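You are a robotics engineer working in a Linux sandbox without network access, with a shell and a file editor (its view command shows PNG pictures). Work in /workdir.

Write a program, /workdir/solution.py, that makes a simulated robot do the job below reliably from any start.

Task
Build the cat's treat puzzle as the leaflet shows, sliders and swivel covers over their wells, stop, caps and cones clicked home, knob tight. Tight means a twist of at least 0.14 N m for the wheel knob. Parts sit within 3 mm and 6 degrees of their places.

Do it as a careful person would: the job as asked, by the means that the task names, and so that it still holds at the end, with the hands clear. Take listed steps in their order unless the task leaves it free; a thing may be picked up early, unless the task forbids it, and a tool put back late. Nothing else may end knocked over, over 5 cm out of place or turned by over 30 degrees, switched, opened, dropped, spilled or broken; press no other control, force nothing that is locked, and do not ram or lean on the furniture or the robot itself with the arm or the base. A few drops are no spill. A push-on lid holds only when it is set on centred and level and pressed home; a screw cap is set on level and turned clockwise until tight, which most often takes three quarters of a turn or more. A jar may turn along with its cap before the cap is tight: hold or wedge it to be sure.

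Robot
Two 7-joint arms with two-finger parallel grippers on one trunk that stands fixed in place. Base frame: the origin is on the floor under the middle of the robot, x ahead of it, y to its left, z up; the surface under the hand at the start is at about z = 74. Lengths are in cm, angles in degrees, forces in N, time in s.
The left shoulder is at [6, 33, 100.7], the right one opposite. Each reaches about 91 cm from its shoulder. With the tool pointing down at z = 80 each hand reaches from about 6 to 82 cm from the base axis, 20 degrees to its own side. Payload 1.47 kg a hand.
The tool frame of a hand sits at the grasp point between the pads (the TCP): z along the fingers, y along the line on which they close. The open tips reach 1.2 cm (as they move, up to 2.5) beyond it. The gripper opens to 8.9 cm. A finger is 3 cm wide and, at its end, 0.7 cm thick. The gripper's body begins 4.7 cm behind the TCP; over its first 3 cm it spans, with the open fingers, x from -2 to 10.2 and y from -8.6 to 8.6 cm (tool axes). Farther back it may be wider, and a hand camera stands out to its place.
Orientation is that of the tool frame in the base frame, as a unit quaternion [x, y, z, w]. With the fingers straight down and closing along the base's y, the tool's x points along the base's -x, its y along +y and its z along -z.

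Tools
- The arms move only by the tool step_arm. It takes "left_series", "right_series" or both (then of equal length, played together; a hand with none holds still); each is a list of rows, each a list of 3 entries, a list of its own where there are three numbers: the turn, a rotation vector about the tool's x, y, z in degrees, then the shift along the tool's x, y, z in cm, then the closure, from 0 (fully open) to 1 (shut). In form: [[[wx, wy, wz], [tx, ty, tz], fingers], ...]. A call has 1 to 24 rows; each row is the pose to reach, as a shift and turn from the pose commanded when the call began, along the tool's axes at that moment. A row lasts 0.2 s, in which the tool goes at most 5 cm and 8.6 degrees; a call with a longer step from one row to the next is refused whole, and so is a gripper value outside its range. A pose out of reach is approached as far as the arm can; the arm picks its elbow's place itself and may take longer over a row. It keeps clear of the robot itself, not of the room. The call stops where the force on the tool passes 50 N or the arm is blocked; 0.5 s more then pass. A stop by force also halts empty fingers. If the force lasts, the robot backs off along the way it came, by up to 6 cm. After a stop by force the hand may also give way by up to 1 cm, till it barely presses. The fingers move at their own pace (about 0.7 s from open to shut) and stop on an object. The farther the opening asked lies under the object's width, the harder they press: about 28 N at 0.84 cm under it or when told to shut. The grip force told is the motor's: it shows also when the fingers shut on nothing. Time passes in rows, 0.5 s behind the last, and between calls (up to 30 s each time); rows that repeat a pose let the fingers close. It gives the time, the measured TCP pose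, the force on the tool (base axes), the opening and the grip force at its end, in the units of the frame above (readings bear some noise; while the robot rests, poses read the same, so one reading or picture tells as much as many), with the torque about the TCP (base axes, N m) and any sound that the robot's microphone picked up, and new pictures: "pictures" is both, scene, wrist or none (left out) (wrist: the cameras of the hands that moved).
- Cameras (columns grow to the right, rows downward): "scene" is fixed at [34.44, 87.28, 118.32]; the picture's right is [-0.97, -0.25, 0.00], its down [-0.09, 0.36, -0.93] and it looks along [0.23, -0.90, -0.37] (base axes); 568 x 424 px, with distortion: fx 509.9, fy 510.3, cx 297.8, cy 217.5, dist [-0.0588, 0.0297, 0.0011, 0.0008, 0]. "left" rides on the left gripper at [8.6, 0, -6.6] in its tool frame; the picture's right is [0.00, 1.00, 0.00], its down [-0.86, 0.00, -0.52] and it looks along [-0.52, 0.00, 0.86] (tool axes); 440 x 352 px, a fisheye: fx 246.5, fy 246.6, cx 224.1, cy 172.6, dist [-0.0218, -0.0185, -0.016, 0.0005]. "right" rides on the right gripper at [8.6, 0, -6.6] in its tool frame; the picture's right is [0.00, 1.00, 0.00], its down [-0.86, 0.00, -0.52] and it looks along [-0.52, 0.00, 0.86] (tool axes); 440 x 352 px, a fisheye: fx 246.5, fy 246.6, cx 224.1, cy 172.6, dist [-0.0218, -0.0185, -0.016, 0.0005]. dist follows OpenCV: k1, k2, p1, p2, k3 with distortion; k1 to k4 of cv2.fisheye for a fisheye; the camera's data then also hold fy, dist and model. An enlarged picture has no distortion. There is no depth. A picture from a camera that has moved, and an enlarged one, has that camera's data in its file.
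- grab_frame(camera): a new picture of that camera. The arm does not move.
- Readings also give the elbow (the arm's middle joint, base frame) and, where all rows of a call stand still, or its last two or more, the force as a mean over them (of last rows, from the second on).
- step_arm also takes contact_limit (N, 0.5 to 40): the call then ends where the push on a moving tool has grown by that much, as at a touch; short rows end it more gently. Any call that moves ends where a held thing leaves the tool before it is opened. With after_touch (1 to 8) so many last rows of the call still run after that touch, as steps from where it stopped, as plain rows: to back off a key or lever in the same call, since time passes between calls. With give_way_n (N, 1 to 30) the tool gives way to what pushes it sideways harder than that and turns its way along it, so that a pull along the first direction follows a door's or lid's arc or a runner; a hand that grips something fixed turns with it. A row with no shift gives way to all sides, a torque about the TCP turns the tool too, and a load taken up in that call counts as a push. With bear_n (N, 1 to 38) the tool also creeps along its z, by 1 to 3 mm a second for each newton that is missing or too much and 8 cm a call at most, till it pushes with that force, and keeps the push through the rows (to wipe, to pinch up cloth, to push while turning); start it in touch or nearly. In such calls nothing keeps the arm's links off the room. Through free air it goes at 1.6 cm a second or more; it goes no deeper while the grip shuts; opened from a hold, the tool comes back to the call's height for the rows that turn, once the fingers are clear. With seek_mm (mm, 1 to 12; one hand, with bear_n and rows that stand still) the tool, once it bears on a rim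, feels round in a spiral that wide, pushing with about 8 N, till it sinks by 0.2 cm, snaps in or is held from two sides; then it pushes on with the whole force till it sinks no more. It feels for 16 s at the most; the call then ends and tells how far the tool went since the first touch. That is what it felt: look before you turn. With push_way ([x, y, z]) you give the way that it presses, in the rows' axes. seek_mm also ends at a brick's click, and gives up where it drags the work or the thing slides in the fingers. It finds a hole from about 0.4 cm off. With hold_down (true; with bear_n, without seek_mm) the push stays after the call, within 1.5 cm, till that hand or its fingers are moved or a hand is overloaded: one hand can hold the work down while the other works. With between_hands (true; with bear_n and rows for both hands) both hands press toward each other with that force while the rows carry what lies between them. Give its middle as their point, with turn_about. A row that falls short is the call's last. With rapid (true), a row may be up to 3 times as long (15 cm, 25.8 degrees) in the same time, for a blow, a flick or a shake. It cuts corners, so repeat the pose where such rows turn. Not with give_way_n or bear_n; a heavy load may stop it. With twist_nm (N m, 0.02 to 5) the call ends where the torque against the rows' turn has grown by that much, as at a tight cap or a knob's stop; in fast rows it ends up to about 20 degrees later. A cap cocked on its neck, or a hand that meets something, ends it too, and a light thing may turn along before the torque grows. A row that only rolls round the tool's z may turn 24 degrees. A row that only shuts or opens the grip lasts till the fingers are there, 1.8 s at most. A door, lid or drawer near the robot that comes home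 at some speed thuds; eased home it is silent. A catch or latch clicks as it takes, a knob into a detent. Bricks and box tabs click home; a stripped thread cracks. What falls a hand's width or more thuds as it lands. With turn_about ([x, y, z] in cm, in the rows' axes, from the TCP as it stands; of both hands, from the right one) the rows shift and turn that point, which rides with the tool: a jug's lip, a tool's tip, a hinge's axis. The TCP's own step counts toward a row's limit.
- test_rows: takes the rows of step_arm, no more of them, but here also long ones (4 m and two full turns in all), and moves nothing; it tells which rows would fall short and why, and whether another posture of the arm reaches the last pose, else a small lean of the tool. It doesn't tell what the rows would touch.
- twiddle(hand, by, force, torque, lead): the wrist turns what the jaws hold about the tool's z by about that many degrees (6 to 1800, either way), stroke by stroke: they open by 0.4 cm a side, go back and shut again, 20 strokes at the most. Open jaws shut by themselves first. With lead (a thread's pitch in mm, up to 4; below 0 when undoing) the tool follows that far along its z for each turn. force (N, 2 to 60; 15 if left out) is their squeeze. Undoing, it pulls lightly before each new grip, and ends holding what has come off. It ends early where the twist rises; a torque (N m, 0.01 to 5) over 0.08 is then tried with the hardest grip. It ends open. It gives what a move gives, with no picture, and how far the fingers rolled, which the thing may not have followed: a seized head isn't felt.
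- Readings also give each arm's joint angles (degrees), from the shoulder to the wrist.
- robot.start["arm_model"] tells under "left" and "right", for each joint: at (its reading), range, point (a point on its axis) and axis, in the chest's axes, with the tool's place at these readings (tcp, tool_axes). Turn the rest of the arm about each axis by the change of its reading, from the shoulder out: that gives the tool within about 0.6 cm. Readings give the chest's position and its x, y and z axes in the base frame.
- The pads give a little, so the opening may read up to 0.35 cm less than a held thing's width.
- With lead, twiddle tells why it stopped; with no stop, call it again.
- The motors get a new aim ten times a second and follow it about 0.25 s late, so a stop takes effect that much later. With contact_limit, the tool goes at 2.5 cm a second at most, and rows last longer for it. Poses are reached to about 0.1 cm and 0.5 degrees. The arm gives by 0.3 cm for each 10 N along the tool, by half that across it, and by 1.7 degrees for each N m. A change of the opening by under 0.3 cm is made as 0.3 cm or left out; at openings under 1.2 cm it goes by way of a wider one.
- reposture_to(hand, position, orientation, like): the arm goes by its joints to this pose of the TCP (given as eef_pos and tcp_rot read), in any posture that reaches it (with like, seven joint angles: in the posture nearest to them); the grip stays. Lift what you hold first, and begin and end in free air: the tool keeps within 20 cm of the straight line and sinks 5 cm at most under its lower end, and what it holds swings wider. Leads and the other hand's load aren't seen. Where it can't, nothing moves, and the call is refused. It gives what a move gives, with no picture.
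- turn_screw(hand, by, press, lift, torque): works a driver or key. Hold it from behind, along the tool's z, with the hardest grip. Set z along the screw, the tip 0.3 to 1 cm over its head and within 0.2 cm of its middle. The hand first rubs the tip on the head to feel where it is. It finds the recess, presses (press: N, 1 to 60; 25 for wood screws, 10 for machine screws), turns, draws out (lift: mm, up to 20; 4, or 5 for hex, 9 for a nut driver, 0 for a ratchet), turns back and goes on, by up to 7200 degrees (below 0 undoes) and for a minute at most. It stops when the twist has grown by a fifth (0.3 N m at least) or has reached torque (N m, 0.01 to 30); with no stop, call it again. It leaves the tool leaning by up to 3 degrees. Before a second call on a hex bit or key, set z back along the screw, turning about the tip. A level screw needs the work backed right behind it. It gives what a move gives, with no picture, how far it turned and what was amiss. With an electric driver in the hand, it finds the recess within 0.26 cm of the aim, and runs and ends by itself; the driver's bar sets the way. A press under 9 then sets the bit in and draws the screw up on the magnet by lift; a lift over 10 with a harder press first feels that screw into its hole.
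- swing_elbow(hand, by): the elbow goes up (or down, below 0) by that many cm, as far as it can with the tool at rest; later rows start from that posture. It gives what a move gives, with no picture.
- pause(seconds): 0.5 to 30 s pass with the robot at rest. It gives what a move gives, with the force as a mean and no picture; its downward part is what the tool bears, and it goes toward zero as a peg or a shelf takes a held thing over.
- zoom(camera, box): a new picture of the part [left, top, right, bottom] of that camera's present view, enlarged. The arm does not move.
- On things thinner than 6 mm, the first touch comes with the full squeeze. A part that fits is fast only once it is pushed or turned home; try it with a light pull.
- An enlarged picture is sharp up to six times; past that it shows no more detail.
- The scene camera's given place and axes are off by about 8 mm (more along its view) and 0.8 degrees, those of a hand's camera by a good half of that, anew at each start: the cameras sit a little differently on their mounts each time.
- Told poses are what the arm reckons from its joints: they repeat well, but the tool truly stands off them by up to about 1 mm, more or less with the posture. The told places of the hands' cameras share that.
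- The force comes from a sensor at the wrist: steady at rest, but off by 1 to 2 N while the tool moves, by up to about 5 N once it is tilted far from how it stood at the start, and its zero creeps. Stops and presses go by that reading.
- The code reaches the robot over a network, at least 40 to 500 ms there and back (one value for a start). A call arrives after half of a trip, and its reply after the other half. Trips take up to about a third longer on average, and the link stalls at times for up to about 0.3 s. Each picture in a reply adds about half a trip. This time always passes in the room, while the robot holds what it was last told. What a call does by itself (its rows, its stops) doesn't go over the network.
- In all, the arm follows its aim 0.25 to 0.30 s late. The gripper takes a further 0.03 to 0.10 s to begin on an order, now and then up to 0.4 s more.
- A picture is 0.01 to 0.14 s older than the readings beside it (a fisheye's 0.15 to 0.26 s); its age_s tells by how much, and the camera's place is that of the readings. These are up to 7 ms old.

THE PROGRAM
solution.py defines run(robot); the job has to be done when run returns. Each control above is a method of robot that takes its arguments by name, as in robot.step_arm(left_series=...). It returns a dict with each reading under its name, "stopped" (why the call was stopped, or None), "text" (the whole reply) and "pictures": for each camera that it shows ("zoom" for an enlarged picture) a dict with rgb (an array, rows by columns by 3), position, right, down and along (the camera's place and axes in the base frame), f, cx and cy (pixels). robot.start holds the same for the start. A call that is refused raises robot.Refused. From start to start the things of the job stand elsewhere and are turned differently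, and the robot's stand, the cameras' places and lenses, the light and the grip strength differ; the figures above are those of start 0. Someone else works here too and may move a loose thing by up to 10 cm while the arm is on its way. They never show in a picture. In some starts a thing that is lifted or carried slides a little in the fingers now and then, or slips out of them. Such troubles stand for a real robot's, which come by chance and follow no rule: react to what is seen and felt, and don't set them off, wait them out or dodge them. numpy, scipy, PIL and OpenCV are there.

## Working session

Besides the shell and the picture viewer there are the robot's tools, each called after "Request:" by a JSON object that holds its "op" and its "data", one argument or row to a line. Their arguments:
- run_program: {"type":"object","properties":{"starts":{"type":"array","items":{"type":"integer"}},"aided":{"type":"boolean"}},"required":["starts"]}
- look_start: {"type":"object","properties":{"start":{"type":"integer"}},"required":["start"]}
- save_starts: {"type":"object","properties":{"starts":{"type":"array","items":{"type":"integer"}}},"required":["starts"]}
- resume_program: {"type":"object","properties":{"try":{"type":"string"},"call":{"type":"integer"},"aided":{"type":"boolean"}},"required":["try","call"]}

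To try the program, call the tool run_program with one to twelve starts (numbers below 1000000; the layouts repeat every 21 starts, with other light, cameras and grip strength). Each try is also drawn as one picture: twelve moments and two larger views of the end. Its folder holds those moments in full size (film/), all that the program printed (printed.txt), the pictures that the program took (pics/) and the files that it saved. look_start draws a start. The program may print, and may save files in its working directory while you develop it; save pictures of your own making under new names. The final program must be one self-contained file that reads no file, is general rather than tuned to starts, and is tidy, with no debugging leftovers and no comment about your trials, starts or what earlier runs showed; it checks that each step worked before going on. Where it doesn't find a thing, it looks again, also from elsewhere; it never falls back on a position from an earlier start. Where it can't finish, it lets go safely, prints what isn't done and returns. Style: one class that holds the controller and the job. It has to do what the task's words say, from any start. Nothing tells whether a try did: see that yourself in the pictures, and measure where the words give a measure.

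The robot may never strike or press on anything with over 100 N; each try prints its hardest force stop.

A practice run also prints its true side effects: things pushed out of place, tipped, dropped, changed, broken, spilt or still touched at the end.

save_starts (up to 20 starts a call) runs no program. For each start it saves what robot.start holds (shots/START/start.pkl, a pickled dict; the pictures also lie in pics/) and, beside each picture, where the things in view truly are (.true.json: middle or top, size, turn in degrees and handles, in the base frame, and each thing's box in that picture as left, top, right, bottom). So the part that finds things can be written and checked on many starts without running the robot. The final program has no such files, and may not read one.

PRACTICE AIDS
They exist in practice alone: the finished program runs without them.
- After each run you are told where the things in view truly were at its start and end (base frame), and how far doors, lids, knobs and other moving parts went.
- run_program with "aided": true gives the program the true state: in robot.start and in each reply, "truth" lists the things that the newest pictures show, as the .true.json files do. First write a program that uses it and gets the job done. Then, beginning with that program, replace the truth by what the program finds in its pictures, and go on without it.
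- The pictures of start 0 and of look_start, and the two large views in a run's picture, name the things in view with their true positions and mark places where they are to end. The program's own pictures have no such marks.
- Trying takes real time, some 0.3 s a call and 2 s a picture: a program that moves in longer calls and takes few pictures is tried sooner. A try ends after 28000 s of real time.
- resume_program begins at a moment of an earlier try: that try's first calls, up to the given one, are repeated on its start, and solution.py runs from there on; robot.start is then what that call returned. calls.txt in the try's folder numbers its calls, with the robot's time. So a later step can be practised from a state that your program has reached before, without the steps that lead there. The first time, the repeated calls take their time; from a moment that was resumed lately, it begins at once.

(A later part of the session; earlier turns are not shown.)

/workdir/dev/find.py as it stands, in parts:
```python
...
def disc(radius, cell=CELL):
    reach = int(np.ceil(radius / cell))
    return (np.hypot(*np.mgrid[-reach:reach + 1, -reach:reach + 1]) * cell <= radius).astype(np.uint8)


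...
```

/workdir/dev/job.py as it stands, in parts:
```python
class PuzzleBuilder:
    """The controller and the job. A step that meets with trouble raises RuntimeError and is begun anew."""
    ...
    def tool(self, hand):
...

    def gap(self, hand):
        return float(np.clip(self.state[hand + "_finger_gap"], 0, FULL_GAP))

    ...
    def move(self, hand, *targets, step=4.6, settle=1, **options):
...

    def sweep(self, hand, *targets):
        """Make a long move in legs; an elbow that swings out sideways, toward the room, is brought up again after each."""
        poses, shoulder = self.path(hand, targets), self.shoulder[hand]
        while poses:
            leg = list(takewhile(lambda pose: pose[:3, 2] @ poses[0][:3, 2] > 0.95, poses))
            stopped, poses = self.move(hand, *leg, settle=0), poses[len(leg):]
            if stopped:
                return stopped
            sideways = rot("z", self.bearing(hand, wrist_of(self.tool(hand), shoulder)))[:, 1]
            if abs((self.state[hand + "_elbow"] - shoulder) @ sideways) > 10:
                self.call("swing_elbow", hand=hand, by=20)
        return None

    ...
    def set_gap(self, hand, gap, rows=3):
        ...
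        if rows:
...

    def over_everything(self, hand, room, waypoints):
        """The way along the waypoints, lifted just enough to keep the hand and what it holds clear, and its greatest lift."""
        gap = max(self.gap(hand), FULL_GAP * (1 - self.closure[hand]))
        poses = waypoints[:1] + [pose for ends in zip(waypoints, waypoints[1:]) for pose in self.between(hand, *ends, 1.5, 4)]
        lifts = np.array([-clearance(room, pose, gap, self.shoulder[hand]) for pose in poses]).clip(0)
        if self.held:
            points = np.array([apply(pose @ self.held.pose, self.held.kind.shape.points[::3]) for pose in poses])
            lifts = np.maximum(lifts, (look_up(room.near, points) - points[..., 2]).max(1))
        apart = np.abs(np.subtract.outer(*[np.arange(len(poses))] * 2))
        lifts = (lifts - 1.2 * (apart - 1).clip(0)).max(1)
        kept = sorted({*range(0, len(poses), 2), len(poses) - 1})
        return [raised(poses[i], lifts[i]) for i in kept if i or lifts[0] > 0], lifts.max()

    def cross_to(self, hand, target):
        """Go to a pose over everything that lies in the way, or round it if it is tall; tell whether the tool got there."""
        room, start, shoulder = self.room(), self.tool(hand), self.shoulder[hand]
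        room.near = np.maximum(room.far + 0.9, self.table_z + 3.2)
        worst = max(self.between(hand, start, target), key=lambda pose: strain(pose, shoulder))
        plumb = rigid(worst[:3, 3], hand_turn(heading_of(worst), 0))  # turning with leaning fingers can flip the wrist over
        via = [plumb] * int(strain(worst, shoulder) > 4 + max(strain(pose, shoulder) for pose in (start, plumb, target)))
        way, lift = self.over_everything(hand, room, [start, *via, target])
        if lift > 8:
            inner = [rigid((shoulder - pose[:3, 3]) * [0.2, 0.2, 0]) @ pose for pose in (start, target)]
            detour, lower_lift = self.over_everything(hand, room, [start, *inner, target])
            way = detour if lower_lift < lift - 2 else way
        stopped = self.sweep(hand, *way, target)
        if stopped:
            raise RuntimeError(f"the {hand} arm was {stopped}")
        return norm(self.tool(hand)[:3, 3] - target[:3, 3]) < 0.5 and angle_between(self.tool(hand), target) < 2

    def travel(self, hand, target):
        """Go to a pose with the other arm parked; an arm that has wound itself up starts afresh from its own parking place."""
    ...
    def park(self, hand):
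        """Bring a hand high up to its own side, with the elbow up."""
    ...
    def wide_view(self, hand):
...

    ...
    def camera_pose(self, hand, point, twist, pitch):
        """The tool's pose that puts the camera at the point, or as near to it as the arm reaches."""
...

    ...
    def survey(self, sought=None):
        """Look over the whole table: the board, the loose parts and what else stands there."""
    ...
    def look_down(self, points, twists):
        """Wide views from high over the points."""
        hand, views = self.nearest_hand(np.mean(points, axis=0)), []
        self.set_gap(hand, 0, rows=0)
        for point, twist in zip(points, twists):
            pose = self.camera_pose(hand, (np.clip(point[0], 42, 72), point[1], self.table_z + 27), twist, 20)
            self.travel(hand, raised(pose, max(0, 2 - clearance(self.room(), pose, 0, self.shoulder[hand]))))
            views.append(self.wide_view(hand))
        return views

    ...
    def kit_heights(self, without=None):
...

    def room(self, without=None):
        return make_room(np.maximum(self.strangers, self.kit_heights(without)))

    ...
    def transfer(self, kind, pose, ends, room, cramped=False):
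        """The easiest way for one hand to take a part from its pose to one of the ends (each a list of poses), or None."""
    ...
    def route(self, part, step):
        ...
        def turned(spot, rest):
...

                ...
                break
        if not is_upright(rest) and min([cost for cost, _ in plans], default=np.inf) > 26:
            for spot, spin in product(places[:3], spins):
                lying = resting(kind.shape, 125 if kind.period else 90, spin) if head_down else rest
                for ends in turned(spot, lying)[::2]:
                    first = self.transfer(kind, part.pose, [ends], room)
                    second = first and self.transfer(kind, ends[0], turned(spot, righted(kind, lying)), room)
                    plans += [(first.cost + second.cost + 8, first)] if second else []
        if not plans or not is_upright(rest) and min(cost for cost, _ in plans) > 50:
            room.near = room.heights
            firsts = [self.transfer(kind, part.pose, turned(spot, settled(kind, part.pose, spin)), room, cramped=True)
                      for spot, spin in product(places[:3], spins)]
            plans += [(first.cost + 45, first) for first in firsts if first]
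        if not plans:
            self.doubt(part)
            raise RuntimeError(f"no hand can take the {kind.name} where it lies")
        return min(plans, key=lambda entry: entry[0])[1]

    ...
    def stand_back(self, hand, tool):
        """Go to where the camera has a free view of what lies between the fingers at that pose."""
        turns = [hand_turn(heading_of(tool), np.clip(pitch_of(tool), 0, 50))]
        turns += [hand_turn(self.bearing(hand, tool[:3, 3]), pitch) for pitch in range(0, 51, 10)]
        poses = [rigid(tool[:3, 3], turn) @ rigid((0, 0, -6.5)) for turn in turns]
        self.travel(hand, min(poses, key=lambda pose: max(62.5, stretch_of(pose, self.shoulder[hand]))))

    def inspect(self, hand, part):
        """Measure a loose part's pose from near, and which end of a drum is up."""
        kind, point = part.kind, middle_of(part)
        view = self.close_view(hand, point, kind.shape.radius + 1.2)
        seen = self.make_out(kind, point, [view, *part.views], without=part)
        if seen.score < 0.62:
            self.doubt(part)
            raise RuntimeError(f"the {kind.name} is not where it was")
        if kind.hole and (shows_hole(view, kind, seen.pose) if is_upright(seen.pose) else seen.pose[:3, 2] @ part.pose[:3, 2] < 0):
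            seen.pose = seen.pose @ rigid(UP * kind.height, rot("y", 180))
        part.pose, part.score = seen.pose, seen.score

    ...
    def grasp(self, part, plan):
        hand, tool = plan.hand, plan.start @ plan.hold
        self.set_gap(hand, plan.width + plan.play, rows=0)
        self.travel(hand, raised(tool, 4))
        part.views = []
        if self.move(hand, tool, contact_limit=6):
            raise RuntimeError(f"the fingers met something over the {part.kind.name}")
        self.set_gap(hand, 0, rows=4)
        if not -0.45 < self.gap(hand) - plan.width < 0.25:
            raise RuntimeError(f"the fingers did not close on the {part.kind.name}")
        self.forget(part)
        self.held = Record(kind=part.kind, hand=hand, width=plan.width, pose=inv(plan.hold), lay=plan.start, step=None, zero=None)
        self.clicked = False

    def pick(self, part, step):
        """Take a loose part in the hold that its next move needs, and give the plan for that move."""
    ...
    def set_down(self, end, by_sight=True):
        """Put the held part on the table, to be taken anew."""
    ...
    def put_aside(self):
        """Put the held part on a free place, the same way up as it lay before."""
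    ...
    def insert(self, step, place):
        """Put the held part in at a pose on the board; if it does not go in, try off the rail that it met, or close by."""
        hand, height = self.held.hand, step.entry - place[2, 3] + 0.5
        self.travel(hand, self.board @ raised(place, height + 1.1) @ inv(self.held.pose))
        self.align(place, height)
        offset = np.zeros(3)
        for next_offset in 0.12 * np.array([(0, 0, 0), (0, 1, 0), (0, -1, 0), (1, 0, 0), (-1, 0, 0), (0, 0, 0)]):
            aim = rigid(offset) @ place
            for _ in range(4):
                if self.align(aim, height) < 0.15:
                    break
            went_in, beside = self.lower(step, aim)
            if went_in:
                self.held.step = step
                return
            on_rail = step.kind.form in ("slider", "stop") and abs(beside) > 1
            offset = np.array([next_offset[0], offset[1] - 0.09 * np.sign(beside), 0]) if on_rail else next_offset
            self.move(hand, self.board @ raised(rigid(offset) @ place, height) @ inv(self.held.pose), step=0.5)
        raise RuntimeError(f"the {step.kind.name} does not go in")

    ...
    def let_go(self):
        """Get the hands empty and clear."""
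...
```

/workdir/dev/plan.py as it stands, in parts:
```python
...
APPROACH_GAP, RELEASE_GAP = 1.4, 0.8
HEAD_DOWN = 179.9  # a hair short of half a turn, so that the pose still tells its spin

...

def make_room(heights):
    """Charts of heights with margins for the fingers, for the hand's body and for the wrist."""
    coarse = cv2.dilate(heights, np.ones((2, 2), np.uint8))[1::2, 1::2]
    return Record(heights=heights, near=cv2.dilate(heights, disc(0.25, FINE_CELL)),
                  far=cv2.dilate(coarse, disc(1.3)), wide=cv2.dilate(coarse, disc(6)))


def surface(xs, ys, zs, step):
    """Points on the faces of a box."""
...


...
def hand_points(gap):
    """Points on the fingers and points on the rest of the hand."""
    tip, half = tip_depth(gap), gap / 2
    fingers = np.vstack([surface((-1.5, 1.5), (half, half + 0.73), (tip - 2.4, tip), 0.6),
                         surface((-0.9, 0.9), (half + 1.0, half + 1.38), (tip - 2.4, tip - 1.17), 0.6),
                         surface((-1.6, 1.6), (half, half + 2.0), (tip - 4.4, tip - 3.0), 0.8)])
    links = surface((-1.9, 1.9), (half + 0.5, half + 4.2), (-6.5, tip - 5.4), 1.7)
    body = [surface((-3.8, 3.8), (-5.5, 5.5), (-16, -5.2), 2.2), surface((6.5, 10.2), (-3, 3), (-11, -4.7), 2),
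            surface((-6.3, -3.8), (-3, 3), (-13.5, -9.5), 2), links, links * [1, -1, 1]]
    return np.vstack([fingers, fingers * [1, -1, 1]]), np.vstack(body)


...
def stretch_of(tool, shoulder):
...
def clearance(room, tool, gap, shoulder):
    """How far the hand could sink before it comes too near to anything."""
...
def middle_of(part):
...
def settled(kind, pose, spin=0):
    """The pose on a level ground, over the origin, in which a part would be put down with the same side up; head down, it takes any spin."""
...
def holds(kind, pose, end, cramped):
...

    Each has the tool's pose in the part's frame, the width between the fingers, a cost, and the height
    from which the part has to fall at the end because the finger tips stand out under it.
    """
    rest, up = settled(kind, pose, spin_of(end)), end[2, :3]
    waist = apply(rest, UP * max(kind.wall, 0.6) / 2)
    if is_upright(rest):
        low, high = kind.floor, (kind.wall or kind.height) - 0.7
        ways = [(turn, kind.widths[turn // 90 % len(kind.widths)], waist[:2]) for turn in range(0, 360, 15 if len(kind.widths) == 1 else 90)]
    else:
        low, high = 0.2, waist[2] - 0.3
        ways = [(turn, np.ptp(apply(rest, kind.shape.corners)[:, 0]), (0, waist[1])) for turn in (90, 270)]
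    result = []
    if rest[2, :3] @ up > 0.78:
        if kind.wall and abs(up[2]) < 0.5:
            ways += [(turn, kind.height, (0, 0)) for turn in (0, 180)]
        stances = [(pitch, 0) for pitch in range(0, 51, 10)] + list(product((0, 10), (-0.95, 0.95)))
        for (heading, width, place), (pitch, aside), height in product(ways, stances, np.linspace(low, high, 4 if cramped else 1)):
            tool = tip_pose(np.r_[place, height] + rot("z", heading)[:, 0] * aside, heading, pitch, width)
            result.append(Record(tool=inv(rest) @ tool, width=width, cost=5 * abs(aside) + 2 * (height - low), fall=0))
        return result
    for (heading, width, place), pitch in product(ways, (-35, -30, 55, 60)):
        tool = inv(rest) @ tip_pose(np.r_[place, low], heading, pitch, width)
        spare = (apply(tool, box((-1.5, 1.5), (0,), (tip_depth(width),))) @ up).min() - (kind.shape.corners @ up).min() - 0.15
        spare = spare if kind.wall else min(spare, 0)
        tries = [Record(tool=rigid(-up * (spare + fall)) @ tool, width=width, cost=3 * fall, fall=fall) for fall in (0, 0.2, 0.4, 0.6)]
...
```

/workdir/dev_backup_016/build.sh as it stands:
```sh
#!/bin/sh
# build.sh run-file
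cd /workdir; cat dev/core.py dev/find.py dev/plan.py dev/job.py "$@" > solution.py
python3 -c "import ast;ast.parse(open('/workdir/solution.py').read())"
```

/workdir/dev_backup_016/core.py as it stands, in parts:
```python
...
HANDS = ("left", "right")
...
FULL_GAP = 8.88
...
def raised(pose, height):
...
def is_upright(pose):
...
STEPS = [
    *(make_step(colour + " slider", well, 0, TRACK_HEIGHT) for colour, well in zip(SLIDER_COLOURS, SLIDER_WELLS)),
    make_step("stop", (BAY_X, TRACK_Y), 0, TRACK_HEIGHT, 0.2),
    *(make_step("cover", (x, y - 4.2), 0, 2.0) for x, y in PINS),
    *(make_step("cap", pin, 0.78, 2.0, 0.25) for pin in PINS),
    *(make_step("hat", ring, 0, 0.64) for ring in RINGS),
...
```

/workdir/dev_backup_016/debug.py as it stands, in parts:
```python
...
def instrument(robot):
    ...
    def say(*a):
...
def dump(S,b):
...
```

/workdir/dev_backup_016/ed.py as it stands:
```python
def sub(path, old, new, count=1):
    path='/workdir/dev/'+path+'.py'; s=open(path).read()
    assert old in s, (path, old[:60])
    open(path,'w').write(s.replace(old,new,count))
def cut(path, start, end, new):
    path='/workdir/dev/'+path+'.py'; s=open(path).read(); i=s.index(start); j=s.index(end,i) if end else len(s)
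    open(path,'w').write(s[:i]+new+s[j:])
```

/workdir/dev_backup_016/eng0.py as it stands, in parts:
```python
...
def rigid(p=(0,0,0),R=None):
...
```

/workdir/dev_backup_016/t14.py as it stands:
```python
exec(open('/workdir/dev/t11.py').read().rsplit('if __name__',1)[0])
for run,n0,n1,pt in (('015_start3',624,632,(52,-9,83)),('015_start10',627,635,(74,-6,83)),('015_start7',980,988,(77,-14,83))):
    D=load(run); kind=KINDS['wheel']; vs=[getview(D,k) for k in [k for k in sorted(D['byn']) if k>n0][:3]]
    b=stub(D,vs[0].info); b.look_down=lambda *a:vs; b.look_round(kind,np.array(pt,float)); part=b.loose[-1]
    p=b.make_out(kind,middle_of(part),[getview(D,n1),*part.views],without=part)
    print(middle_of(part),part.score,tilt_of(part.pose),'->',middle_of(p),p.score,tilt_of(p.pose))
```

View /workdir/v/a.png

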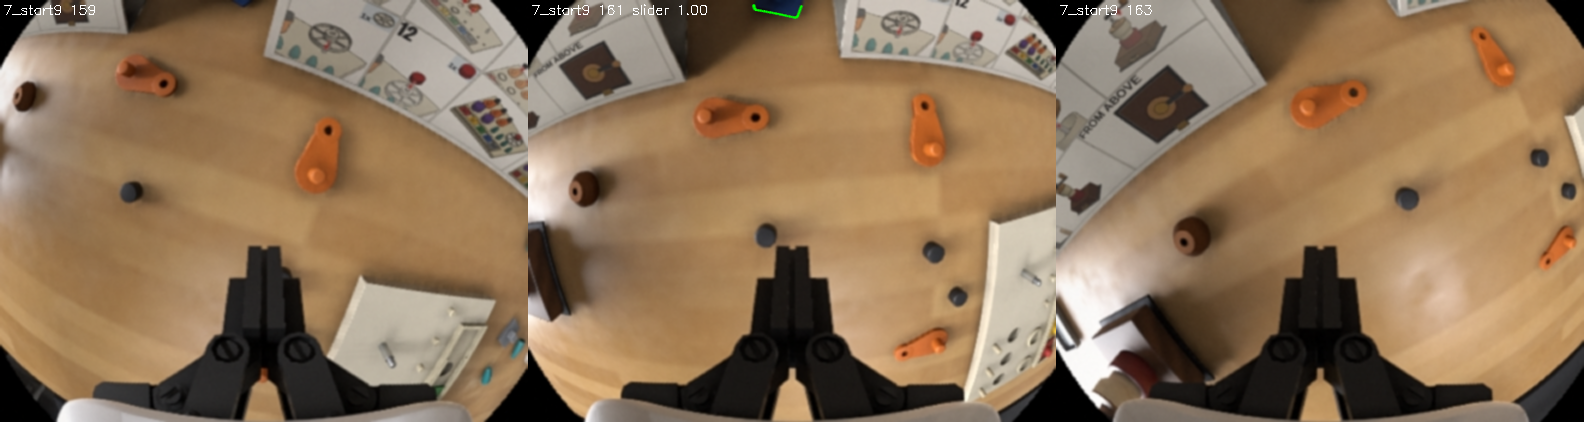

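```bash
cd /workdir; python3 - <<'E'
exec(open('/workdir/dev/ed.py').read())
sub('plan','''HEAD_DOWN =''','''MARGINS = (1.3, 0.85, 0.45, 0.0)  # round the hand's body; the smaller ones serve only where there is no more room
HEAD_DOWN =''')
sub('plan','def make_room(heights):','def make_room(heights, margin):')
sub('plan','far=cv2.dilate(coarse, disc(1.3))','far=cv2.dilate(coarse, disc(margin))')
sub('plan','''(-6.5, tip - 5.4), 1.7)
    body = [surface((-3.8, 3.8), (-5.5, 5.5), (-16, -5.2), 2.2), surface((6.5, 10.2), (-3, 3), (-11, -4.7), 2),''','''(-6.5, tip - 5.4), 1.3)
    body = [surface((-3.8, 3.8), (-5.5, 5.5), (-16, -5.2), 1.6), surface((6.5, 10.2), (-3, 3), (-11, -4.7), 1.3),''')
sub('plan','''        ways = [(turn, kind.widths[turn // 90 % len(kind.widths)], waist[:2]) for turn in range(0, 360, 15 if len(kind.widths) == 1 else 90)]
''','''        turns = range(0, 360, 90 if len(kind.widths) > 1 else 6 if cramped else 15)
        ways = [(turn, kind.widths[turn // 90 % len(kind.widths)], waist[:2]) for turn in turns]
''')
sub('plan','''list(product((0, 10), (-0.95, 0.95)))''','''list(product((0, 10, 30, 40) if cramped else (0, 10), (-0.95, 0.95)))''')
sub('plan','np.linspace(low, high, 4 if cramped else 1)','np.linspace(low, high, 3 if cramped else 1)')
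sub('job','''    def room(self, without=None):
        return make_room(np.maximum(self.strangers, self.kit_heights(without)))''','''    def room(self, without=None, margin=MARGINS[0]):
        return make_room(np.maximum(self.strangers, self.kit_heights(without)), margin)''')
sub('job','''    def sweep(self, hand, *targets):''','''    def sweep(self, hand, *targets, **options):''')
sub('job','''self.move(hand, *leg, settle=0), poses''','''self.move(hand, *leg, settle=0, **options), poses''')
sub('job','''    def over_everything(self, hand, room, waypoints):''','''    def headroom(self, hand, room, pose):
        """The hand's clearance at a pose, with the fingers as wide as they are or are about to be."""
        return clearance(room, pose, max(self.gap(hand), FULL_GAP * (1 - self.closure[hand])), self.shoulder[hand])

    def over_everything(self, hand, room, waypoints):''')
sub('job','''        gap = max(self.gap(hand), FULL_GAP * (1 - self.closure[hand]))
        poses = waypoints''','''        poses = waypoints''')
sub('job','[-clearance(room, pose, gap, self.shoulder[hand]) for pose in poses]','[-self.headroom(hand, room, pose) for pose in poses]')
sub('job','''        """Go to a pose over everything that lies in the way, or round it if it is tall; tell whether the tool got there."""
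        room, start, shoulder = self.room(), self.tool(hand), self.shoulder[hand]
''','''        """Go to a pose over everything in the way, round what is tall, and feeling the way where it is narrow; tell whether the tool got there."""
        start, shoulder = self.tool(hand), self.shoulder[hand]
        for margin in (*MARGINS, MARGINS[0]):
            room = self.room(margin=margin)
            if all(self.headroom(hand, room, raised(pose, 3)) > 0 for pose in (start, target)):
                break
''')
sub('job','''        stopped = self.sweep(hand, *way, target)
''','''        stopped = self.sweep(hand, *way, target, **({"contact_limit": 7} if margin < MARGINS[0] else {}))
''')
sub('job','''            pose = self.camera_pose(hand, (np.clip(point[0], 42, 72), point[1], self.table_z + 27), twist, 20)
            self.travel(hand, raised(pose, max(0, 2 - clearance(self.room(), pose, 0, self.shoulder[hand]))))
''','''            pose = self.camera_pose(hand, (np.clip(point[0], 42, 72), point[1], self.table_z + 27), twist, np.clip(point[0] - 54, 20, 32))
            self.travel(hand, raised(pose, max(0, 2 - self.headroom(hand, self.room(), pose))))
''')
cut('job','''        if not plans or not is_upright(rest) and min''','''        if not plans:
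            self.doubt''','''        for margin in MARGINS:
            if not plans or margin == MARGINS[0] and not is_upright(rest) and min(cost for cost, _ in plans) > 50:
                room = self.room(without=part, margin=margin)
                room.near = room.heights
                firsts = (self.transfer(kind, part.pose, turned(spot, settled(kind, part.pose, spin)), room, cramped=True)
                          for spot, spin in product(places[:2], spins))
                plans += [(first.cost + 45, first) for first in firsts if first and first.cost < 60]
''')
cut('job','''        poses = [rigid(tool[:3, 3], turn) @ rigid((0, 0, -6.5))''','''    def inspect''','''        poses, room = [rigid(tool[:3, 3], turn) @ rigid((0, 0, -back)) for turn in turns for back in (6.5, 10, 14)], self.room()
        self.travel(hand, min(poses, key=lambda pose: max(62.5, stretch_of(pose, self.shoulder[hand])) - min(0, self.headroom(hand, room, pose))))

''')
sub('job','self.set_gap(hand, plan.width + plan.play, rows=0)','self.set_gap(hand, plan.width + plan.play, rows=2 * (plan.play < APPROACH_GAP))')
sub('job','''        offset = np.zeros(3)
        for next_offset in''','''        offset = np.array([0, -0.04 * (step.kind.form == "cover"), 0])  # a cover that catches on its pin tips its eye away from its handle
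        for next_offset in''')
sub('job','''            on_rail = step.kind.form''','''            if step.kind.form == "cover":
                raise RuntimeError("the cover has met its pin and tipped in the fingers")
            on_rail = step.kind.form''')
E
cat > dev/run_survey.py <<'E'
def run(robot):
    S=instrument(robot); b=PuzzleBuilder(robot); t=time.time()
    try:
        for hand in HANDS: b.park(hand)
        b.survey(); b.wide_view('left'); print(len(b.loose))
    except Exception: S.say(traceback.format_exc()); print('CRASH')
    finally:
        S.say('END calls',S.n,'real %.0f cpu %.0f'%(time.time()-t,time.process_time())); dump(S,b)
E
time python3 dev/t14.py 017_start9 017_start8; cat > dev/run_part.py <<'E'
def run(robot):
    S=instrument(robot); b=PuzzleBuilder(robot); t=time.time()
    try:
        for hand in HANDS: b.park(hand)
        b.survey(); b.wide_view('left'); print(len(b.loose))
        for st in STEPS:
            for p in [p for p in b.loose if p.kind is st.kind and middle_of(p)[0]>86 and not hasattr(p,'done')]:
                p.done=1
                try:
                    plan=b.pick(p,st)
                    if plan.final: b.put_aside()
                    else: b.set_down(plan.end)
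                    print(p.kind.name,middle_of(p).round(),'ok')
                except RuntimeError as e: print(p.kind.name,middle_of(p).round(),e); b.let_go()
    except Exception: S.say(traceback.format_exc()); print('CRASH')
    finally:
        S.say('END calls',S.n,'real %.0f cpu %.0f'%(time.time()-t,time.process_time())); dump(S,b)
E
sh dev/build.sh dev/debug.py dev/run_part.py
```

```text
_start9 slL2 slL3 slL2 slL20 >L2 stR0 coR0 coL4 coL1 caL0 caL0 caL0 haR11 haR1 coR1 >R10 >R0 coR5 >R11 >R0 coR3 >R10 >R0 coR11 >R0 whR0 knR1
_start8 slL1 slL1 slL1 slL1 stR1 coL2 coL4 coL2 caL3 caL3 caL4 haR4 haL7 coR12 >R0 coR3 >R10 >R0 coR0 >L10 >R0 coR14 >R0 whR2 knR7
real	0m5.639s
user	0m5.715s
sys	0m0.076s
```

Request:
{"op": "run_program", "data": {
  "starts": [9,13,14,15,16,17,18,19,20,1,4]
}}

```text
start 9: the program ran to its end; ended at 153 s after 76 calls; force stops 0; side effects: none; picture: runs/018_start9/film.png
truly, at the start (base frame, cm): puzzle board middle [49.2, -5.7, 77.0], turned 5.0 degrees; red slider middle [42.5, 26.1, 75.3], turned 103.0 degrees; yellow slider middle [70.7, 5.3, 75.3], turned -95.0 degrees; green slider middle [56.8, 29.5, 75.3], turned -137.0 degrees; blue slider middle [87.6, 26.8, 75.3], turned -22.0 degrees; swivel cover middle [75.5, 32.4, 75.2], turned 172.0 degrees; swivel cover middle [48.4, 13.6, 75.2], turned 10.0 degrees; swivel cover middle [73.2, 14.1, 75.2], turned -88.0 degrees; treat hat middle [88.9, -27.1, 75.4], turned 32.0 degrees; treat hat middle [74.0, -46.5, 75.4], turned -11.0 degrees; treat wheel middle [55.6, -49.9, 75.3], turned -162.0 degrees; track stop middle [59.5, -27.4, 75.3], turned -112.0 degrees; pin cap middle [54.8, 9.8, 74.8], turned 155.0 degrees; pin cap middle [64.5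, 30.2, 74.8], turned 16.0 degrees; pin cap middle [60.9, 13.6, 74.8], turned -131.0 degrees; paw cone middle [51.0, -28.5, 75.1], turned 40.0 degrees
truly, at the end (base frame, cm): puzzle board middle [49.2, -5.7, 77.0], turned 5.0 degrees; red slider middle [42.5, 26.1, 75.3], turned 103.0 degrees; yellow slider middle [70.7, 5.3, 75.3], turned -95.0 degrees; green slider middle [56.8, 29.5, 75.3], turned -137.0 degrees; blue slider middle [87.7, 26.8, 75.3], turned -21.0 degrees; swivel cover middle [75.5, 32.4, 75.2], turned 172.0 degrees; swivel cover middle [48.4, 13.6, 75.2], turned 10.0 degrees; swivel cover middle [73.2, 14.1, 75.2], turned -88.0 degrees; treat hat middle [64.0, -36.0, 75.4], turned -88.0 degrees; treat hat middle [74.0, -46.5, 75.4], turned -11.0 degrees; treat wheel middle [55.6, -49.9, 75.3], turned -162.0 degrees; track stop middle [59.5, -27.4, 75.3], turned -112.0 degrees; pin cap middle [54.8, 9.8, 74.8], turned 155.0 degrees; pin cap middle [64.5, 30.2, 74.8], turned 16.0 degrees; pin cap middle [60.9, 13.6, 74.8], turned -131.0 degrees; paw cone middle [51.0, -28.5, 75.1], turned 40.0 degrees
19
blue slider [88. 27. 75.] the fingers did not close on the blue slider
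hat [ 89. -27.  75.] ok

start 13: the program ran to its end; ended at 156 s after 75 calls; force stops 0; side effects: none; picture: runs/018_start13/film.png
truly, at the start (base frame, cm): puzzle board middle [71.0, 4.5, 77.0], turned -90.0 degrees; red slider middle [51.5, 2.6, 75.3], turned -137.0 degrees; yellow slider middle [49.4, 38.5, 75.3], turned -2.0 degrees; green slider middle [86.4, 38.9, 75.3], turned 91.0 degrees; blue slider middle [39.8, 15.2, 75.3], turned -171.0 degrees; swivel cover middle [49.0, 18.3, 75.2], turned 140.0 degrees; swivel cover middle [76.2, 36.0, 75.2], turned 31.0 degrees; swivel cover middle [80.7, 47.0, 75.2], turned -54.0 degrees; treat hat middle [68.5, -16.2, 75.4], turned 107.0 degrees; treat hat middle [89.0, -25.5, 75.4], turned 177.0 degrees; treat wheel middle [43.0, -28.9, 75.3], turned 91.0 degrees; track stop middle [54.3, -8.4, 75.3], turned -24.0 degrees; pin cap middle [67.1, 40.0, 74.8], turned -148.0 degrees; pin cap middle [78.2, 24.7, 74.8], turned -126.0 degrees; pin cap middle [67.0, 29.3, 74.8], turned -111.0 degrees; paw cone middle [76.8, -20.9, 75.1], turned 30.0 degrees
truly, at the end (base frame, cm): puzzle board middle [71.0, 4.5, 77.0], turned -90.0 degrees; red slider middle [51.5, 2.6, 75.3], turned -137.0 degrees; yellow slider middle [49.4, 38.5, 75.3], turned -2.0 degrees; green slider middle [60.0, 36.1, 75.3], turned 150.0 degrees; blue slider middle [39.8, 15.2, 75.3], turned -171.0 degrees; swivel cover middle [49.0, 18.3, 75.2], turned 140.0 degrees; swivel cover middle [76.2, 36.0, 75.2], turned 31.0 degrees; swivel cover middle [80.7, 47.0, 75.2], turned -54.0 degrees; treat hat middle [68.5, -16.2, 75.4], turned 107.0 degrees; treat hat middle [56.0, -23.9, 75.4], turned 121.0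 degrees; treat wheel middle [43.0, -28.9, 75.3], turned 91.0 degrees; track stop middle [54.3, -8.4, 75.3], turned -24.0 degrees; pin cap middle [67.1, 40.0, 74.8], turned -148.0 degrees; pin cap middle [78.2, 24.7, 74.8], turned -126.0 degrees; pin cap middle [67.0, 29.3, 74.8], turned -111.0 degrees; paw cone middle [76.8, -20.9, 75.1], turned 30.0 degrees
19
green slider [86. 39. 75.] ok
hat [ 89. -26.  75.] ok

start 14: the program ran to its end; ended at 85 s after 43 calls; force stops 0; side effects: none; picture: runs/018_start14/film.png
truly, at the start (base frame, cm): puzzle board middle [61.0, -5.5, 77.0], turned -90.0 degrees; red slider middle [72.3, 14.0, 75.3], turned 110.0 degrees; yellow slider middle [51.7, 33.1, 75.3], turned -21.0 degrees; green slider middle [37.8, -5.1, 75.3], turned -19.0 degrees; blue slider middle [76.0, -10.8, 75.3], turned 170.0 degrees; swivel cover middle [40.4, 28.8, 75.2], turned -149.0 degrees; swivel cover middle [71.9, 26.3, 75.2], turned 62.0 degrees; swivel cover middle [72.1, 40.3, 75.2], turned -66.0 degrees; treat hat middle [74.8, -31.1, 75.4], turned 172.0 degrees; treat hat middle [52.3, -32.2, 75.4], turned 70.0 degrees; treat wheel middle [65.8, -49.8, 75.3], turned 178.0 degrees; track stop middle [38.1, -35.2, 75.3], turned -2.0 degrees; pin cap middle [38.2, 19.9, 74.8], turned -131.0 degrees; pin cap middle [75.4, 20.0, 74.8], turned -89.0 degrees; pin cap middle [63.3, 22.8, 74.8], turned 123.0 degrees; paw cone middle [66.1, -31.9, 75.1], turned -155.0 degrees
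truly, at the end (base frame, cm): puzzle board middle [61.0, -5.5, 77.0], turned -90.0 degrees; red slider middle [72.3, 14.0, 75.3], turned 110.0 degrees; yellow slider middle [51.7, 33.1, 75.3], turned -21.0 degrees; green slider middle [37.8, -5.1, 75.3], turned -19.0 degrees; blue slider middle [76.0, -10.8, 75.3], turned 170.0 degrees; swivel cover middle [40.4, 28.8, 75.2], turned -149.0 degrees; swivel cover middle [71.9, 26.3, 75.2], turned 62.0 degrees; swivel cover middle [72.1, 40.3, 75.2], turned -66.0 degrees; treat hat middle [74.8, -31.1, 75.4], turned 172.0 degrees; treat hat middle [52.3, -32.2, 75.4], turned 70.0 degrees; treat wheel middle [65.8, -49.8, 75.3], turned 178.0 degrees; track stop middle [38.1, -35.2, 75.3], turned -2.0 degrees; pin cap middle [38.2, 19.9, 74.8], turned -131.0 degrees; pin cap middle [75.4, 20.0, 74.8], turned -89.0 degrees; pin cap middle [63.3, 22.8, 74.8], turned 123.0 degrees; paw cone middle [66.1, -31.9, 75.1], turned -155.0 degrees
19

start 15: the program ran to its end; ended at 87 s after 43 calls; force stops 0; side effects: none; picture: runs/018_start15/film.png
truly, at the start (base frame, cm): puzzle board middle [65.6, 14.5, 77.0], turned -83.0 degrees; red slider middle [57.6, 43.5, 75.3], turned 91.0 degrees; yellow slider middle [48.9, 28.9, 75.3], turned -77.0 degrees; green slider middle [67.2, 39.7, 75.3], turned -146.0 degrees; blue slider middle [35.3, 42.4, 75.3], turned 7.0 degrees; swivel cover middle [41.7, 26.6, 75.2], turned 159.0 degrees; swivel cover middle [68.1, 56.5, 75.2], turned 119.0 degrees; swivel cover middle [81.3, 46.9, 75.2], turned -156.0 degrees; treat hat middle [44.2, -27.8, 75.4], turned -133.0 degrees; treat hat middle [46.3, 18.7, 75.4], turned 173.0 degrees; treat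 wheel middle [68.1, -19.0, 75.3], turned -104.0 degrees; track stop middle [47.3, -9.0, 75.3], turned 12.0 degrees; pin cap middle [46.9, 35.5, 74.8], turned 141.0 degrees; pin cap middle [50.1, 47.3, 74.8], turned 151.0 degrees; pin cap middle [75.2, 37.4, 74.8], turned 136.0 degrees; paw cone middle [61.3, -31.5, 75.1], turned -179.0 degrees
truly, at the end (base frame, cm): puzzle board middle [65.6, 14.5, 77.0], turned -83.0 degrees; red slider middle [57.6, 43.5, 75.3], turned 91.0 degrees; yellow slider middle [48.9, 28.9, 75.3], turned -77.0 degrees; green slider middle [67.2, 39.7, 75.3], turned -146.0 degrees; blue slider middle [35.3, 42.4, 75.3], turned 7.0 degrees; swivel cover middle [41.7, 26.6, 75.2], turned 159.0 degrees; swivel cover middle [68.1, 56.5, 75.2], turned 119.0 degrees; swivel cover middle [81.3, 46.9, 75.2], turned -156.0 degrees; treat hat middle [44.2, -27.8, 75.4], turned -133.0 degrees; treat hat middle [46.3, 18.7, 75.4], turned 173.0 degrees; treat wheel middle [68.1, -19.0, 75.3], turned -104.0 degrees; track stop middle [47.3, -9.0, 75.3], turned 12.0 degrees; pin cap middle [46.9, 35.5, 74.8], turned 141.0 degrees; pin cap middle [50.1, 47.3, 74.8], turned 151.0 degrees; pin cap middle [75.2, 37.4, 74.8], turned 136.0 degrees; paw cone middle [61.3, -31.5, 75.1], turned -179.0 degrees
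19

start 16: the program ran to its end; ended at 85 s after 43 calls; force stops 0; side effects: none; picture: runs/018_start16/film.png
truly, at the start (base frame, cm): puzzle board middle [60.6, 2.5, 77.0], turned -85.0 degrees; red slider middle [51.0, 49.3, 75.3], turned 6.0 degrees; yellow slider middle [57.5, 44.5, 75.3], turned 173.0 degrees; green slider middle [72.0, 47.7, 75.3], turned -11.0 degrees; blue slider middle [76.4, 7.9, 75.3], turned 178.0 degrees; swivel cover middle [33.2, 20.4, 75.2], turned -69.0 degrees; swivel cover middle [61.2, 26.0, 75.2], turned -6.0 degrees; swivel cover middle [80.0, 30.5, 75.2], turned -13.0 degrees; treat hat middle [42.0, -21.1, 75.4], turned 50.0 degrees; treat hat middle [75.3, -19.0, 75.4], turned -124.0 degrees; treat wheel middle [60.4, -37.3, 75.3], turned -179.0 degrees; track stop middle [40.8, -11.3, 75.3], turned -93.0 degrees; pin cap middle [70.1, 34.6, 74.8], turned 162.0 degrees; pin cap middle [50.6, 35.1, 74.8], turned 123.0 degrees; pin cap middle [70.0, 28.6, 74.8], turned -61.0 degrees; paw cone middle [53.3, -26.4, 75.1], turned -82.0 degrees
truly, at the end (base frame, cm): puzzle board middle [60.6, 2.5, 77.0], turned -85.0 degrees; red slider middle [51.0, 49.3, 75.3], turned 6.0 degrees; yellow slider middle [57.5, 44.5, 75.3], turned 173.0 degrees; green slider middle [72.0, 47.7, 75.3], turned -11.0 degrees; blue slider middle [76.4, 7.9, 75.3], turned 178.0 degrees; swivel cover middle [33.2, 20.4, 75.2], turned -69.0 degrees; swivel cover middle [61.2, 26.0, 75.2], turned -6.0 degrees; swivel cover middle [80.0, 30.5, 75.2], turned -13.0 degrees; treat hat middle [42.0, -21.1, 75.4], turned 50.0 degrees; treat hat middle [75.3, -19.0, 75.4], turned -124.0 degrees; treat wheel middle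 [60.4, -37.3, 75.3], turned -179.0 degrees; track stop middle [40.8, -11.3, 75.3], turned -93.0 degrees; pin cap middle [70.1, 34.6, 74.8], turned 162.0 degrees; pin cap middle [50.6, 35.1, 74.8], turned 123.0 degrees; pin cap middle [70.0, 28.6, 74.8], turned -61.0 degrees; paw cone middle [53.3, -26.4, 75.1], turned -82.0 degrees
19

start 17: the program ran to its end; ended at 88 s after 43 calls; force stops 0; side effects: none; picture: runs/018_start17/film.png
truly, at the start (base frame, cm): puzzle board middle [64.4, -6.1, 77.0], turned -83.0 degrees; red slider middle [63.7, 38.7, 75.3], turned -177.0 degrees; yellow slider middle [47.8, 9.6, 75.3], turned -79.0 degrees; green slider middle [65.4, 29.0, 75.3], turned 61.0 degrees; blue slider middle [74.9, 32.8, 75.3], turned 1.0 degrees; swivel cover middle [84.9, 24.5, 75.2], turned -124.0 degrees; swivel cover middle [46.2, 19.6, 75.2], turned -159.0 degrees; swivel cover middle [70.2, 19.9, 75.2], turned 119.0 degrees; treat hat middle [63.2, -28.2, 75.4], turned 120.0 degrees; treat hat middle [74.7, -27.8, 75.4], turned 154.0 degrees; treat wheel middle [53.9, -45.0, 75.3], turned 132.0 degrees; track stop middle [47.1, 0.3, 75.3], turned 59.0 degrees; pin cap middle [46.5, -7.1, 74.8], turned 177.0 degrees; pin cap middle [55.8, 17.8, 74.8], turned -32.0 degrees; pin cap middle [51.1, 34.5, 74.8], turned -13.0 degrees; paw cone middle [70.8, -42.4, 75.1], turned 35.0 degrees
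truly, at the end (base frame, cm): puzzle board middle [64.4, -6.1, 77.0], turned -83.0 degrees; red slider middle [63.7, 38.7, 75.3], turned -177.0 degrees; yellow slider middle [47.8, 9.6, 75.3], turned -79.0 degrees; green slider middle [65.4, 29.0, 75.3], turned 61.0 degrees; blue slider middle [74.9, 32.8, 75.3], turned 1.0 degrees; swivel cover middle [84.9, 24.5, 75.2], turned -124.0 degrees; swivel cover middle [46.2, 19.6, 75.2], turned -159.0 degrees; swivel cover middle [70.2, 19.9, 75.2], turned 119.0 degrees; treat hat middle [63.2, -28.2, 75.4], turned 120.0 degrees; treat hat middle [74.7, -27.8, 75.4], turned 154.0 degrees; treat wheel middle [53.9, -45.0, 75.3], turned 132.0 degrees; track stop middle [47.1, 0.3, 75.3], turned 59.0 degrees; pin cap middle [46.5, -7.1, 74.8], turned 177.0 degrees; pin cap middle [55.8, 17.8, 74.8], turned -32.0 degrees; pin cap middle [51.1, 34.5, 74.8], turned -13.0 degrees; paw cone middle [70.8, -42.4, 75.1], turned 35.0 degrees
19

start 18: the program ran to its end; ended at 98 s after 43 calls; force stops 0; side effects: none; picture: runs/018_start18/film.png
truly, at the start (base frame, cm): puzzle board middle [62.0, -7.1, 77.0], turned -88.0 degrees; red slider middle [55.2, 22.5, 75.3], turned 31.0 degrees; yellow slider middle [40.6, 3.9, 75.3], turned 28.0 degrees; green slider middle [65.9, 14.9, 75.3], turned 129.0 degrees; blue slider middle [43.7, 14.4, 75.3], turned 59.0 degrees; swivel cover middle [60.3, 31.1, 75.2], turned 58.0 degrees; swivel cover middle [36.4, 33.7, 75.2], turned 117.0 degrees; swivel cover middle [74.9, 31.9, 75.2], turned 174.0 degrees; treat hat middle [42.2, -14.9, 75.4], turned 172.0 degrees; treat hat middle [67.3, -46.5, 75.4], turned -77.0 degrees; treat wheel middle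 [85.8, -34.0, 75.3], turned 2.0 degrees; track stop middle [31.2, -34.4, 75.3], turned 107.0 degrees; pin cap middle [75.2, 20.6, 74.8], turned 71.0 degrees; pin cap middle [57.4, 16.1, 74.8], turned 121.0 degrees; pin cap middle [76.5, 5.4, 74.8], turned -78.0 degrees; paw cone middle [40.3, -5.6, 75.1], turned -140.0 degrees
truly, at the end (base frame, cm): puzzle board middle [62.0, -7.1, 77.0], turned -88.0 degrees; red slider middle [55.2, 22.5, 75.3], turned 31.0 degrees; yellow slider middle [40.6, 3.9, 75.3], turned 28.0 degrees; green slider middle [65.9, 14.9, 75.3], turned 129.0 degrees; blue slider middle [43.7, 14.4, 75.3], turned 59.0 degrees; swivel cover middle [60.3, 31.1, 75.2], turned 58.0 degrees; swivel cover middle [36.4, 33.7, 75.2], turned 117.0 degrees; swivel cover middle [74.9, 31.9, 75.2], turned 174.0 degrees; treat hat middle [42.2, -14.9, 75.4], turned 172.0 degrees; treat hat middle [67.3, -46.5, 75.4], turned -77.0 degrees; treat wheel middle [85.8, -34.0, 75.3], turned 2.0 degrees; track stop middle [31.2, -34.4, 75.3], turned 107.0 degrees; pin cap middle [75.2, 20.6, 74.8], turned 71.0 degrees; pin cap middle [57.4, 16.1, 74.8], turned 121.0 degrees; pin cap middle [76.5, 5.4, 74.8], turned -78.0 degrees; paw cone middle [40.3, -5.6, 75.1], turned -140.0 degrees
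19

start 19: the program ran to its end; ended at 117 s after 59 calls; force stops 0; side effects: none; picture: runs/018_start19/film.png
truly, at the start (base frame, cm): puzzle board middle [66.4, 0.6, 77.0], turned -83.0 degrees; red slider middle [45.5, 1.8, 75.3], turned 61.0 degrees; yellow slider middle [63.1, 42.7, 75.3], turned 67.0 degrees; green slider middle [75.7, 43.2, 75.3], turned 10.0 degrees; blue slider middle [57.0, 33.0, 75.3], turned -120.0 degrees; swivel cover middle [68.1, 23.3, 75.2], turned -56.0 degrees; swivel cover middle [44.9, 18.7, 75.2], turned 74.0 degrees; swivel cover middle [67.1, 33.1, 75.2], turned -114.0 degrees; treat hat middle [81.8, -30.4, 75.4], turned -173.0 degrees; treat hat middle [67.0, -27.6, 75.4], turned 158.0 degrees; treat wheel middle [69.6, -43.3, 75.3], turned -72.0 degrees; track stop middle [51.3, -35.3, 75.3], turned 64.0 degrees; pin cap middle [51.3, 10.2, 74.8], turned 110.0 degrees; pin cap middle [86.2, 23.8, 74.8], turned 29.0 degrees; pin cap middle [76.4, 26.1, 74.8], turned 84.0 degrees; paw cone middle [74.7, -30.3, 75.1], turned 59.0 degrees
truly, at the end (base frame, cm): puzzle board middle [66.4, 0.6, 77.0], turned -83.0 degrees; red slider middle [45.5, 1.8, 75.3], turned 61.0 degrees; yellow slider middle [63.1, 42.7, 75.3], turned 67.0 degrees; green slider middle [75.7, 43.2, 75.3], turned 10.0 degrees; blue slider middle [57.0, 33.0, 75.3], turned -120.0 degrees; swivel cover middle [68.1, 23.3, 75.2], turned -56.0 degrees; swivel cover middle [44.9, 18.7, 75.2], turned 74.0 degrees; swivel cover middle [67.1, 33.1, 75.2], turned -114.0 degrees; treat hat middle [81.8, -30.4, 75.4], turned -173.0 degrees; treat hat middle [67.0, -27.6, 75.4], turned 158.0 degrees; treat wheel middle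 [69.6, -43.3, 75.3], turned -72.0 degrees; track stop middle [51.3, -35.3, 75.3], turned 64.0 degrees; pin cap middle [51.3, 10.2, 74.8], turned 110.0 degrees; pin cap middle [60.0, 23.9, 74.8], turned -61.0 degrees; pin cap middle [76.4, 26.1, 74.8], turned 84.0 degrees; paw cone middle [74.7, -30.3, 75.1], turned 59.0 degrees
19
cap [86. 24. 75.] ok

start 20: the program ran to its end; ended at 99 s after 43 calls; force stops 0; side effects: none; picture: runs/018_start20/film.png
truly, at the start (base frame, cm): puzzle board middle [54.3, 0.5, 77.0], turned 6.0 degrees; red slider middle [68.8, 17.4, 75.3], turned 96.0 degrees; yellow slider middle [54.8, 30.8, 75.3], turned 149.0 degrees; green slider middle [30.5, 26.8, 75.3], turned -15.0 degrees; blue slider middle [75.1, 33.8, 75.3], turned -176.0 degrees; swivel cover middle [57.3, 19.7, 75.2], turned 176.0 degrees; swivel cover middle [68.1, 28.6, 75.2], turned 14.0 degrees; swivel cover middle [58.8, 50.8, 75.2], turned -44.0 degrees; treat hat middle [74.5, -14.5, 75.4], turned 157.0 degrees; treat hat middle [45.6, -24.3, 75.4], turned -28.0 degrees; treat wheel middle [70.1, -32.1, 75.3], turned 6.0 degrees; track stop middle [50.2, -40.1, 75.3], turned 145.0 degrees; pin cap middle [37.4, 18.1, 74.8], turned -1.0 degrees; pin cap middle [72.8, 42.6, 74.8], turned 11.0 degrees; pin cap middle [83.1, 29.8, 74.8], turned 80.0 degrees; paw cone middle [76.9, -23.3, 75.1], turned 47.0 degrees
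truly, at the end (base frame, cm): puzzle board middle [54.3, 0.5, 77.0], turned 6.0 degrees; red slider middle [68.8, 17.4, 75.3], turned 96.0 degrees; yellow slider middle [54.8, 30.8, 75.3], turned 149.0 degrees; green slider middle [30.5, 26.8, 75.3], turned -15.0 degrees; blue slider middle [75.1, 33.8, 75.3], turned -176.0 degrees; swivel cover middle [57.3, 19.7, 75.2], turned 176.0 degrees; swivel cover middle [68.1, 28.6, 75.2], turned 14.0 degrees; swivel cover middle [58.8, 50.8, 75.2], turned -44.0 degrees; treat hat middle [74.5, -14.5, 75.4], turned 157.0 degrees; treat hat middle [45.6, -24.3, 75.4], turned -28.0 degrees; treat wheel middle [70.1, -32.1, 75.3], turned 6.0 degrees; track stop middle [50.2, -40.1, 75.3], turned 145.0 degrees; pin cap middle [37.4, 18.1, 74.8], turned -1.0 degrees; pin cap middle [72.8, 42.6, 74.8], turned 11.0 degrees; pin cap middle [83.1, 29.8, 74.8], turned 80.0 degrees; paw cone middle [76.9, -23.3, 75.1], turned 47.0 degrees
19

start 1: the program ran to its end; ended at 95 s after 43 calls; force stops 0; side effects: none; picture: runs/018_start1/film.png
truly, at the start (base frame, cm): puzzle board middle [55.1, 5.1, 77.0], turned 7.0 degrees; red slider middle [65.0, 24.4, 75.3], turned -153.0 degrees; yellow slider middle [58.0, 29.7, 75.3], turned -74.0 degrees; green slider middle [74.2, 26.4, 75.3], turned 36.0 degrees; blue slider middle [77.7, 34.2, 75.3], turned 111.0 degrees; swivel cover middle [50.1, 45.7, 75.2], turned 36.0 degrees; swivel cover middle [37.7, 28.5, 75.2], turned -67.0 degrees; swivel cover middle [71.8, 41.8, 75.2], turned -84.0 degrees; treat hat middle [41.8, -12.1, 75.4], turned 7.0 degrees; treat hat middle [50.3, -24.1, 75.4], turned 175.0 degrees; treat wheel middle [82.6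, -25.2, 75.3], turned -128.0 degrees; track stop middle [48.2, -39.2, 75.3], turned 150.0 degrees; pin cap middle [76.0, 12.5, 74.8], turned 67.0 degrees; pin cap middle [50.4, 29.6, 74.8], turned 81.0 degrees; pin cap middle [69.3, 32.7, 74.8], turned 138.0 degrees; paw cone middle [71.2, -16.9, 75.1], turned 47.0 degrees
truly, at the end (base frame, cm): puzzle board middle [55.1, 5.1, 77.0], turned 7.0 degrees; red slider middle [65.0, 24.4, 75.3], turned -153.0 degrees; yellow slider middle [58.0, 29.7, 75.3], turned -74.0 degrees; green slider middle [74.2, 26.4, 75.3], turned 36.0 degrees; blue slider middle [77.7, 34.2, 75.3], turned 111.0 degrees; swivel cover middle [50.1, 45.7, 75.2], turned 36.0 degrees; swivel cover middle [37.7, 28.5, 75.2], turned -67.0 degrees; swivel cover middle [71.8, 41.8, 75.2], turned -84.0 degrees; treat hat middle [41.8, -12.1, 75.4], turned 7.0 degrees; treat hat middle [50.3, -24.1, 75.4], turned 175.0 degrees; treat wheel middle [82.6, -25.2, 75.3], turned -128.0 degrees; track stop middle [48.2, -39.2, 75.3], turned 150.0 degrees; pin cap middle [76.0, 12.5, 74.8], turned 67.0 degrees; pin cap middle [50.4, 29.6, 74.8], turned 81.0 degrees; pin cap middle [69.3, 32.7, 74.8], turned 138.0 degrees; paw cone middle [71.2, -16.9, 75.1], turned 47.0 degrees
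19

start 4: the program ran to its end; ended at 89 s after 43 calls; force stops 0; side effects: none; picture: runs/018_start4/film.png
truly, at the start (base frame, cm): puzzle board middle [55.6, -8.0, 77.0], turned 175.0 degrees; red slider middle [35.4, 20.7, 75.3], turned 123.0 degrees; yellow slider middle [72.4, 25.9, 75.3], turned 46.0 degrees; green slider middle [49.8, 24.5, 75.3], turned -12.0 degrees; blue slider middle [44.9, 14.6, 75.3], turned 57.0 degrees; swivel cover middle [57.8, 28.3, 75.2], turned -92.0 degrees; swivel cover middle [47.7, 38.1, 75.2], turned 66.0 degrees; swivel cover middle [68.8, 15.7, 75.2], turned -20.0 degrees; treat hat middle [34.4, -23.8, 75.4], turned 89.0 degrees; treat hat middle [80.5, -33.0, 75.4], turned 119.0 degrees; treat wheel middle [65.9, -40.1, 75.3], turned -95.0 degrees; track stop middle [31.6, -35.1, 75.3], turned 98.0 degrees; pin cap middle [38.4, 28.0, 74.8], turned 6.0 degrees; pin cap middle [74.7, 14.3, 74.8], turned 66.0 degrees; pin cap middle [60.1, 35.5, 74.8], turned 16.0 degrees; paw cone middle [80.4, -44.7, 75.1], turned -139.0 degrees
truly, at the end (base frame, cm): puzzle board middle [55.6, -8.0, 77.0], turned 175.0 degrees; red slider middle [35.4, 20.7, 75.3], turned 123.0 degrees; yellow slider middle [72.4, 25.9, 75.3], turned 46.0 degrees; green slider middle [49.8, 24.5, 75.3], turned -12.0 degrees; blue slider middle [44.9, 14.6, 75.3], turned 57.0 degrees; swivel cover middle [57.8, 28.3, 75.2], turned -92.0 degrees; swivel cover middle [47.7, 38.1, 75.2], turned 66.0 degrees; swivel cover middle [68.8, 15.7, 75.2], turned -20.0 degrees; treat hat middle [34.4, -23.8, 75.4], turned 89.0 degrees; treat hat middle [80.5, -33.0, 75.4], turned 119.0 degrees; treat wheel middle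 [65.9, -40.1, 75.3], turned -95.0 degrees; track stop middle [31.6, -35.1, 75.3], turned 98.0 degrees; pin cap middle [38.4, 28.0, 74.8], turned 6.0 degrees; pin cap middle [74.7, 14.3, 74.8], turned 66.0 degrees; pin cap middle [60.1, 35.5, 74.8], turned 16.0 degrees; paw cone middle [80.4, -44.7, 75.1], turned -139.0 degrees
19
```

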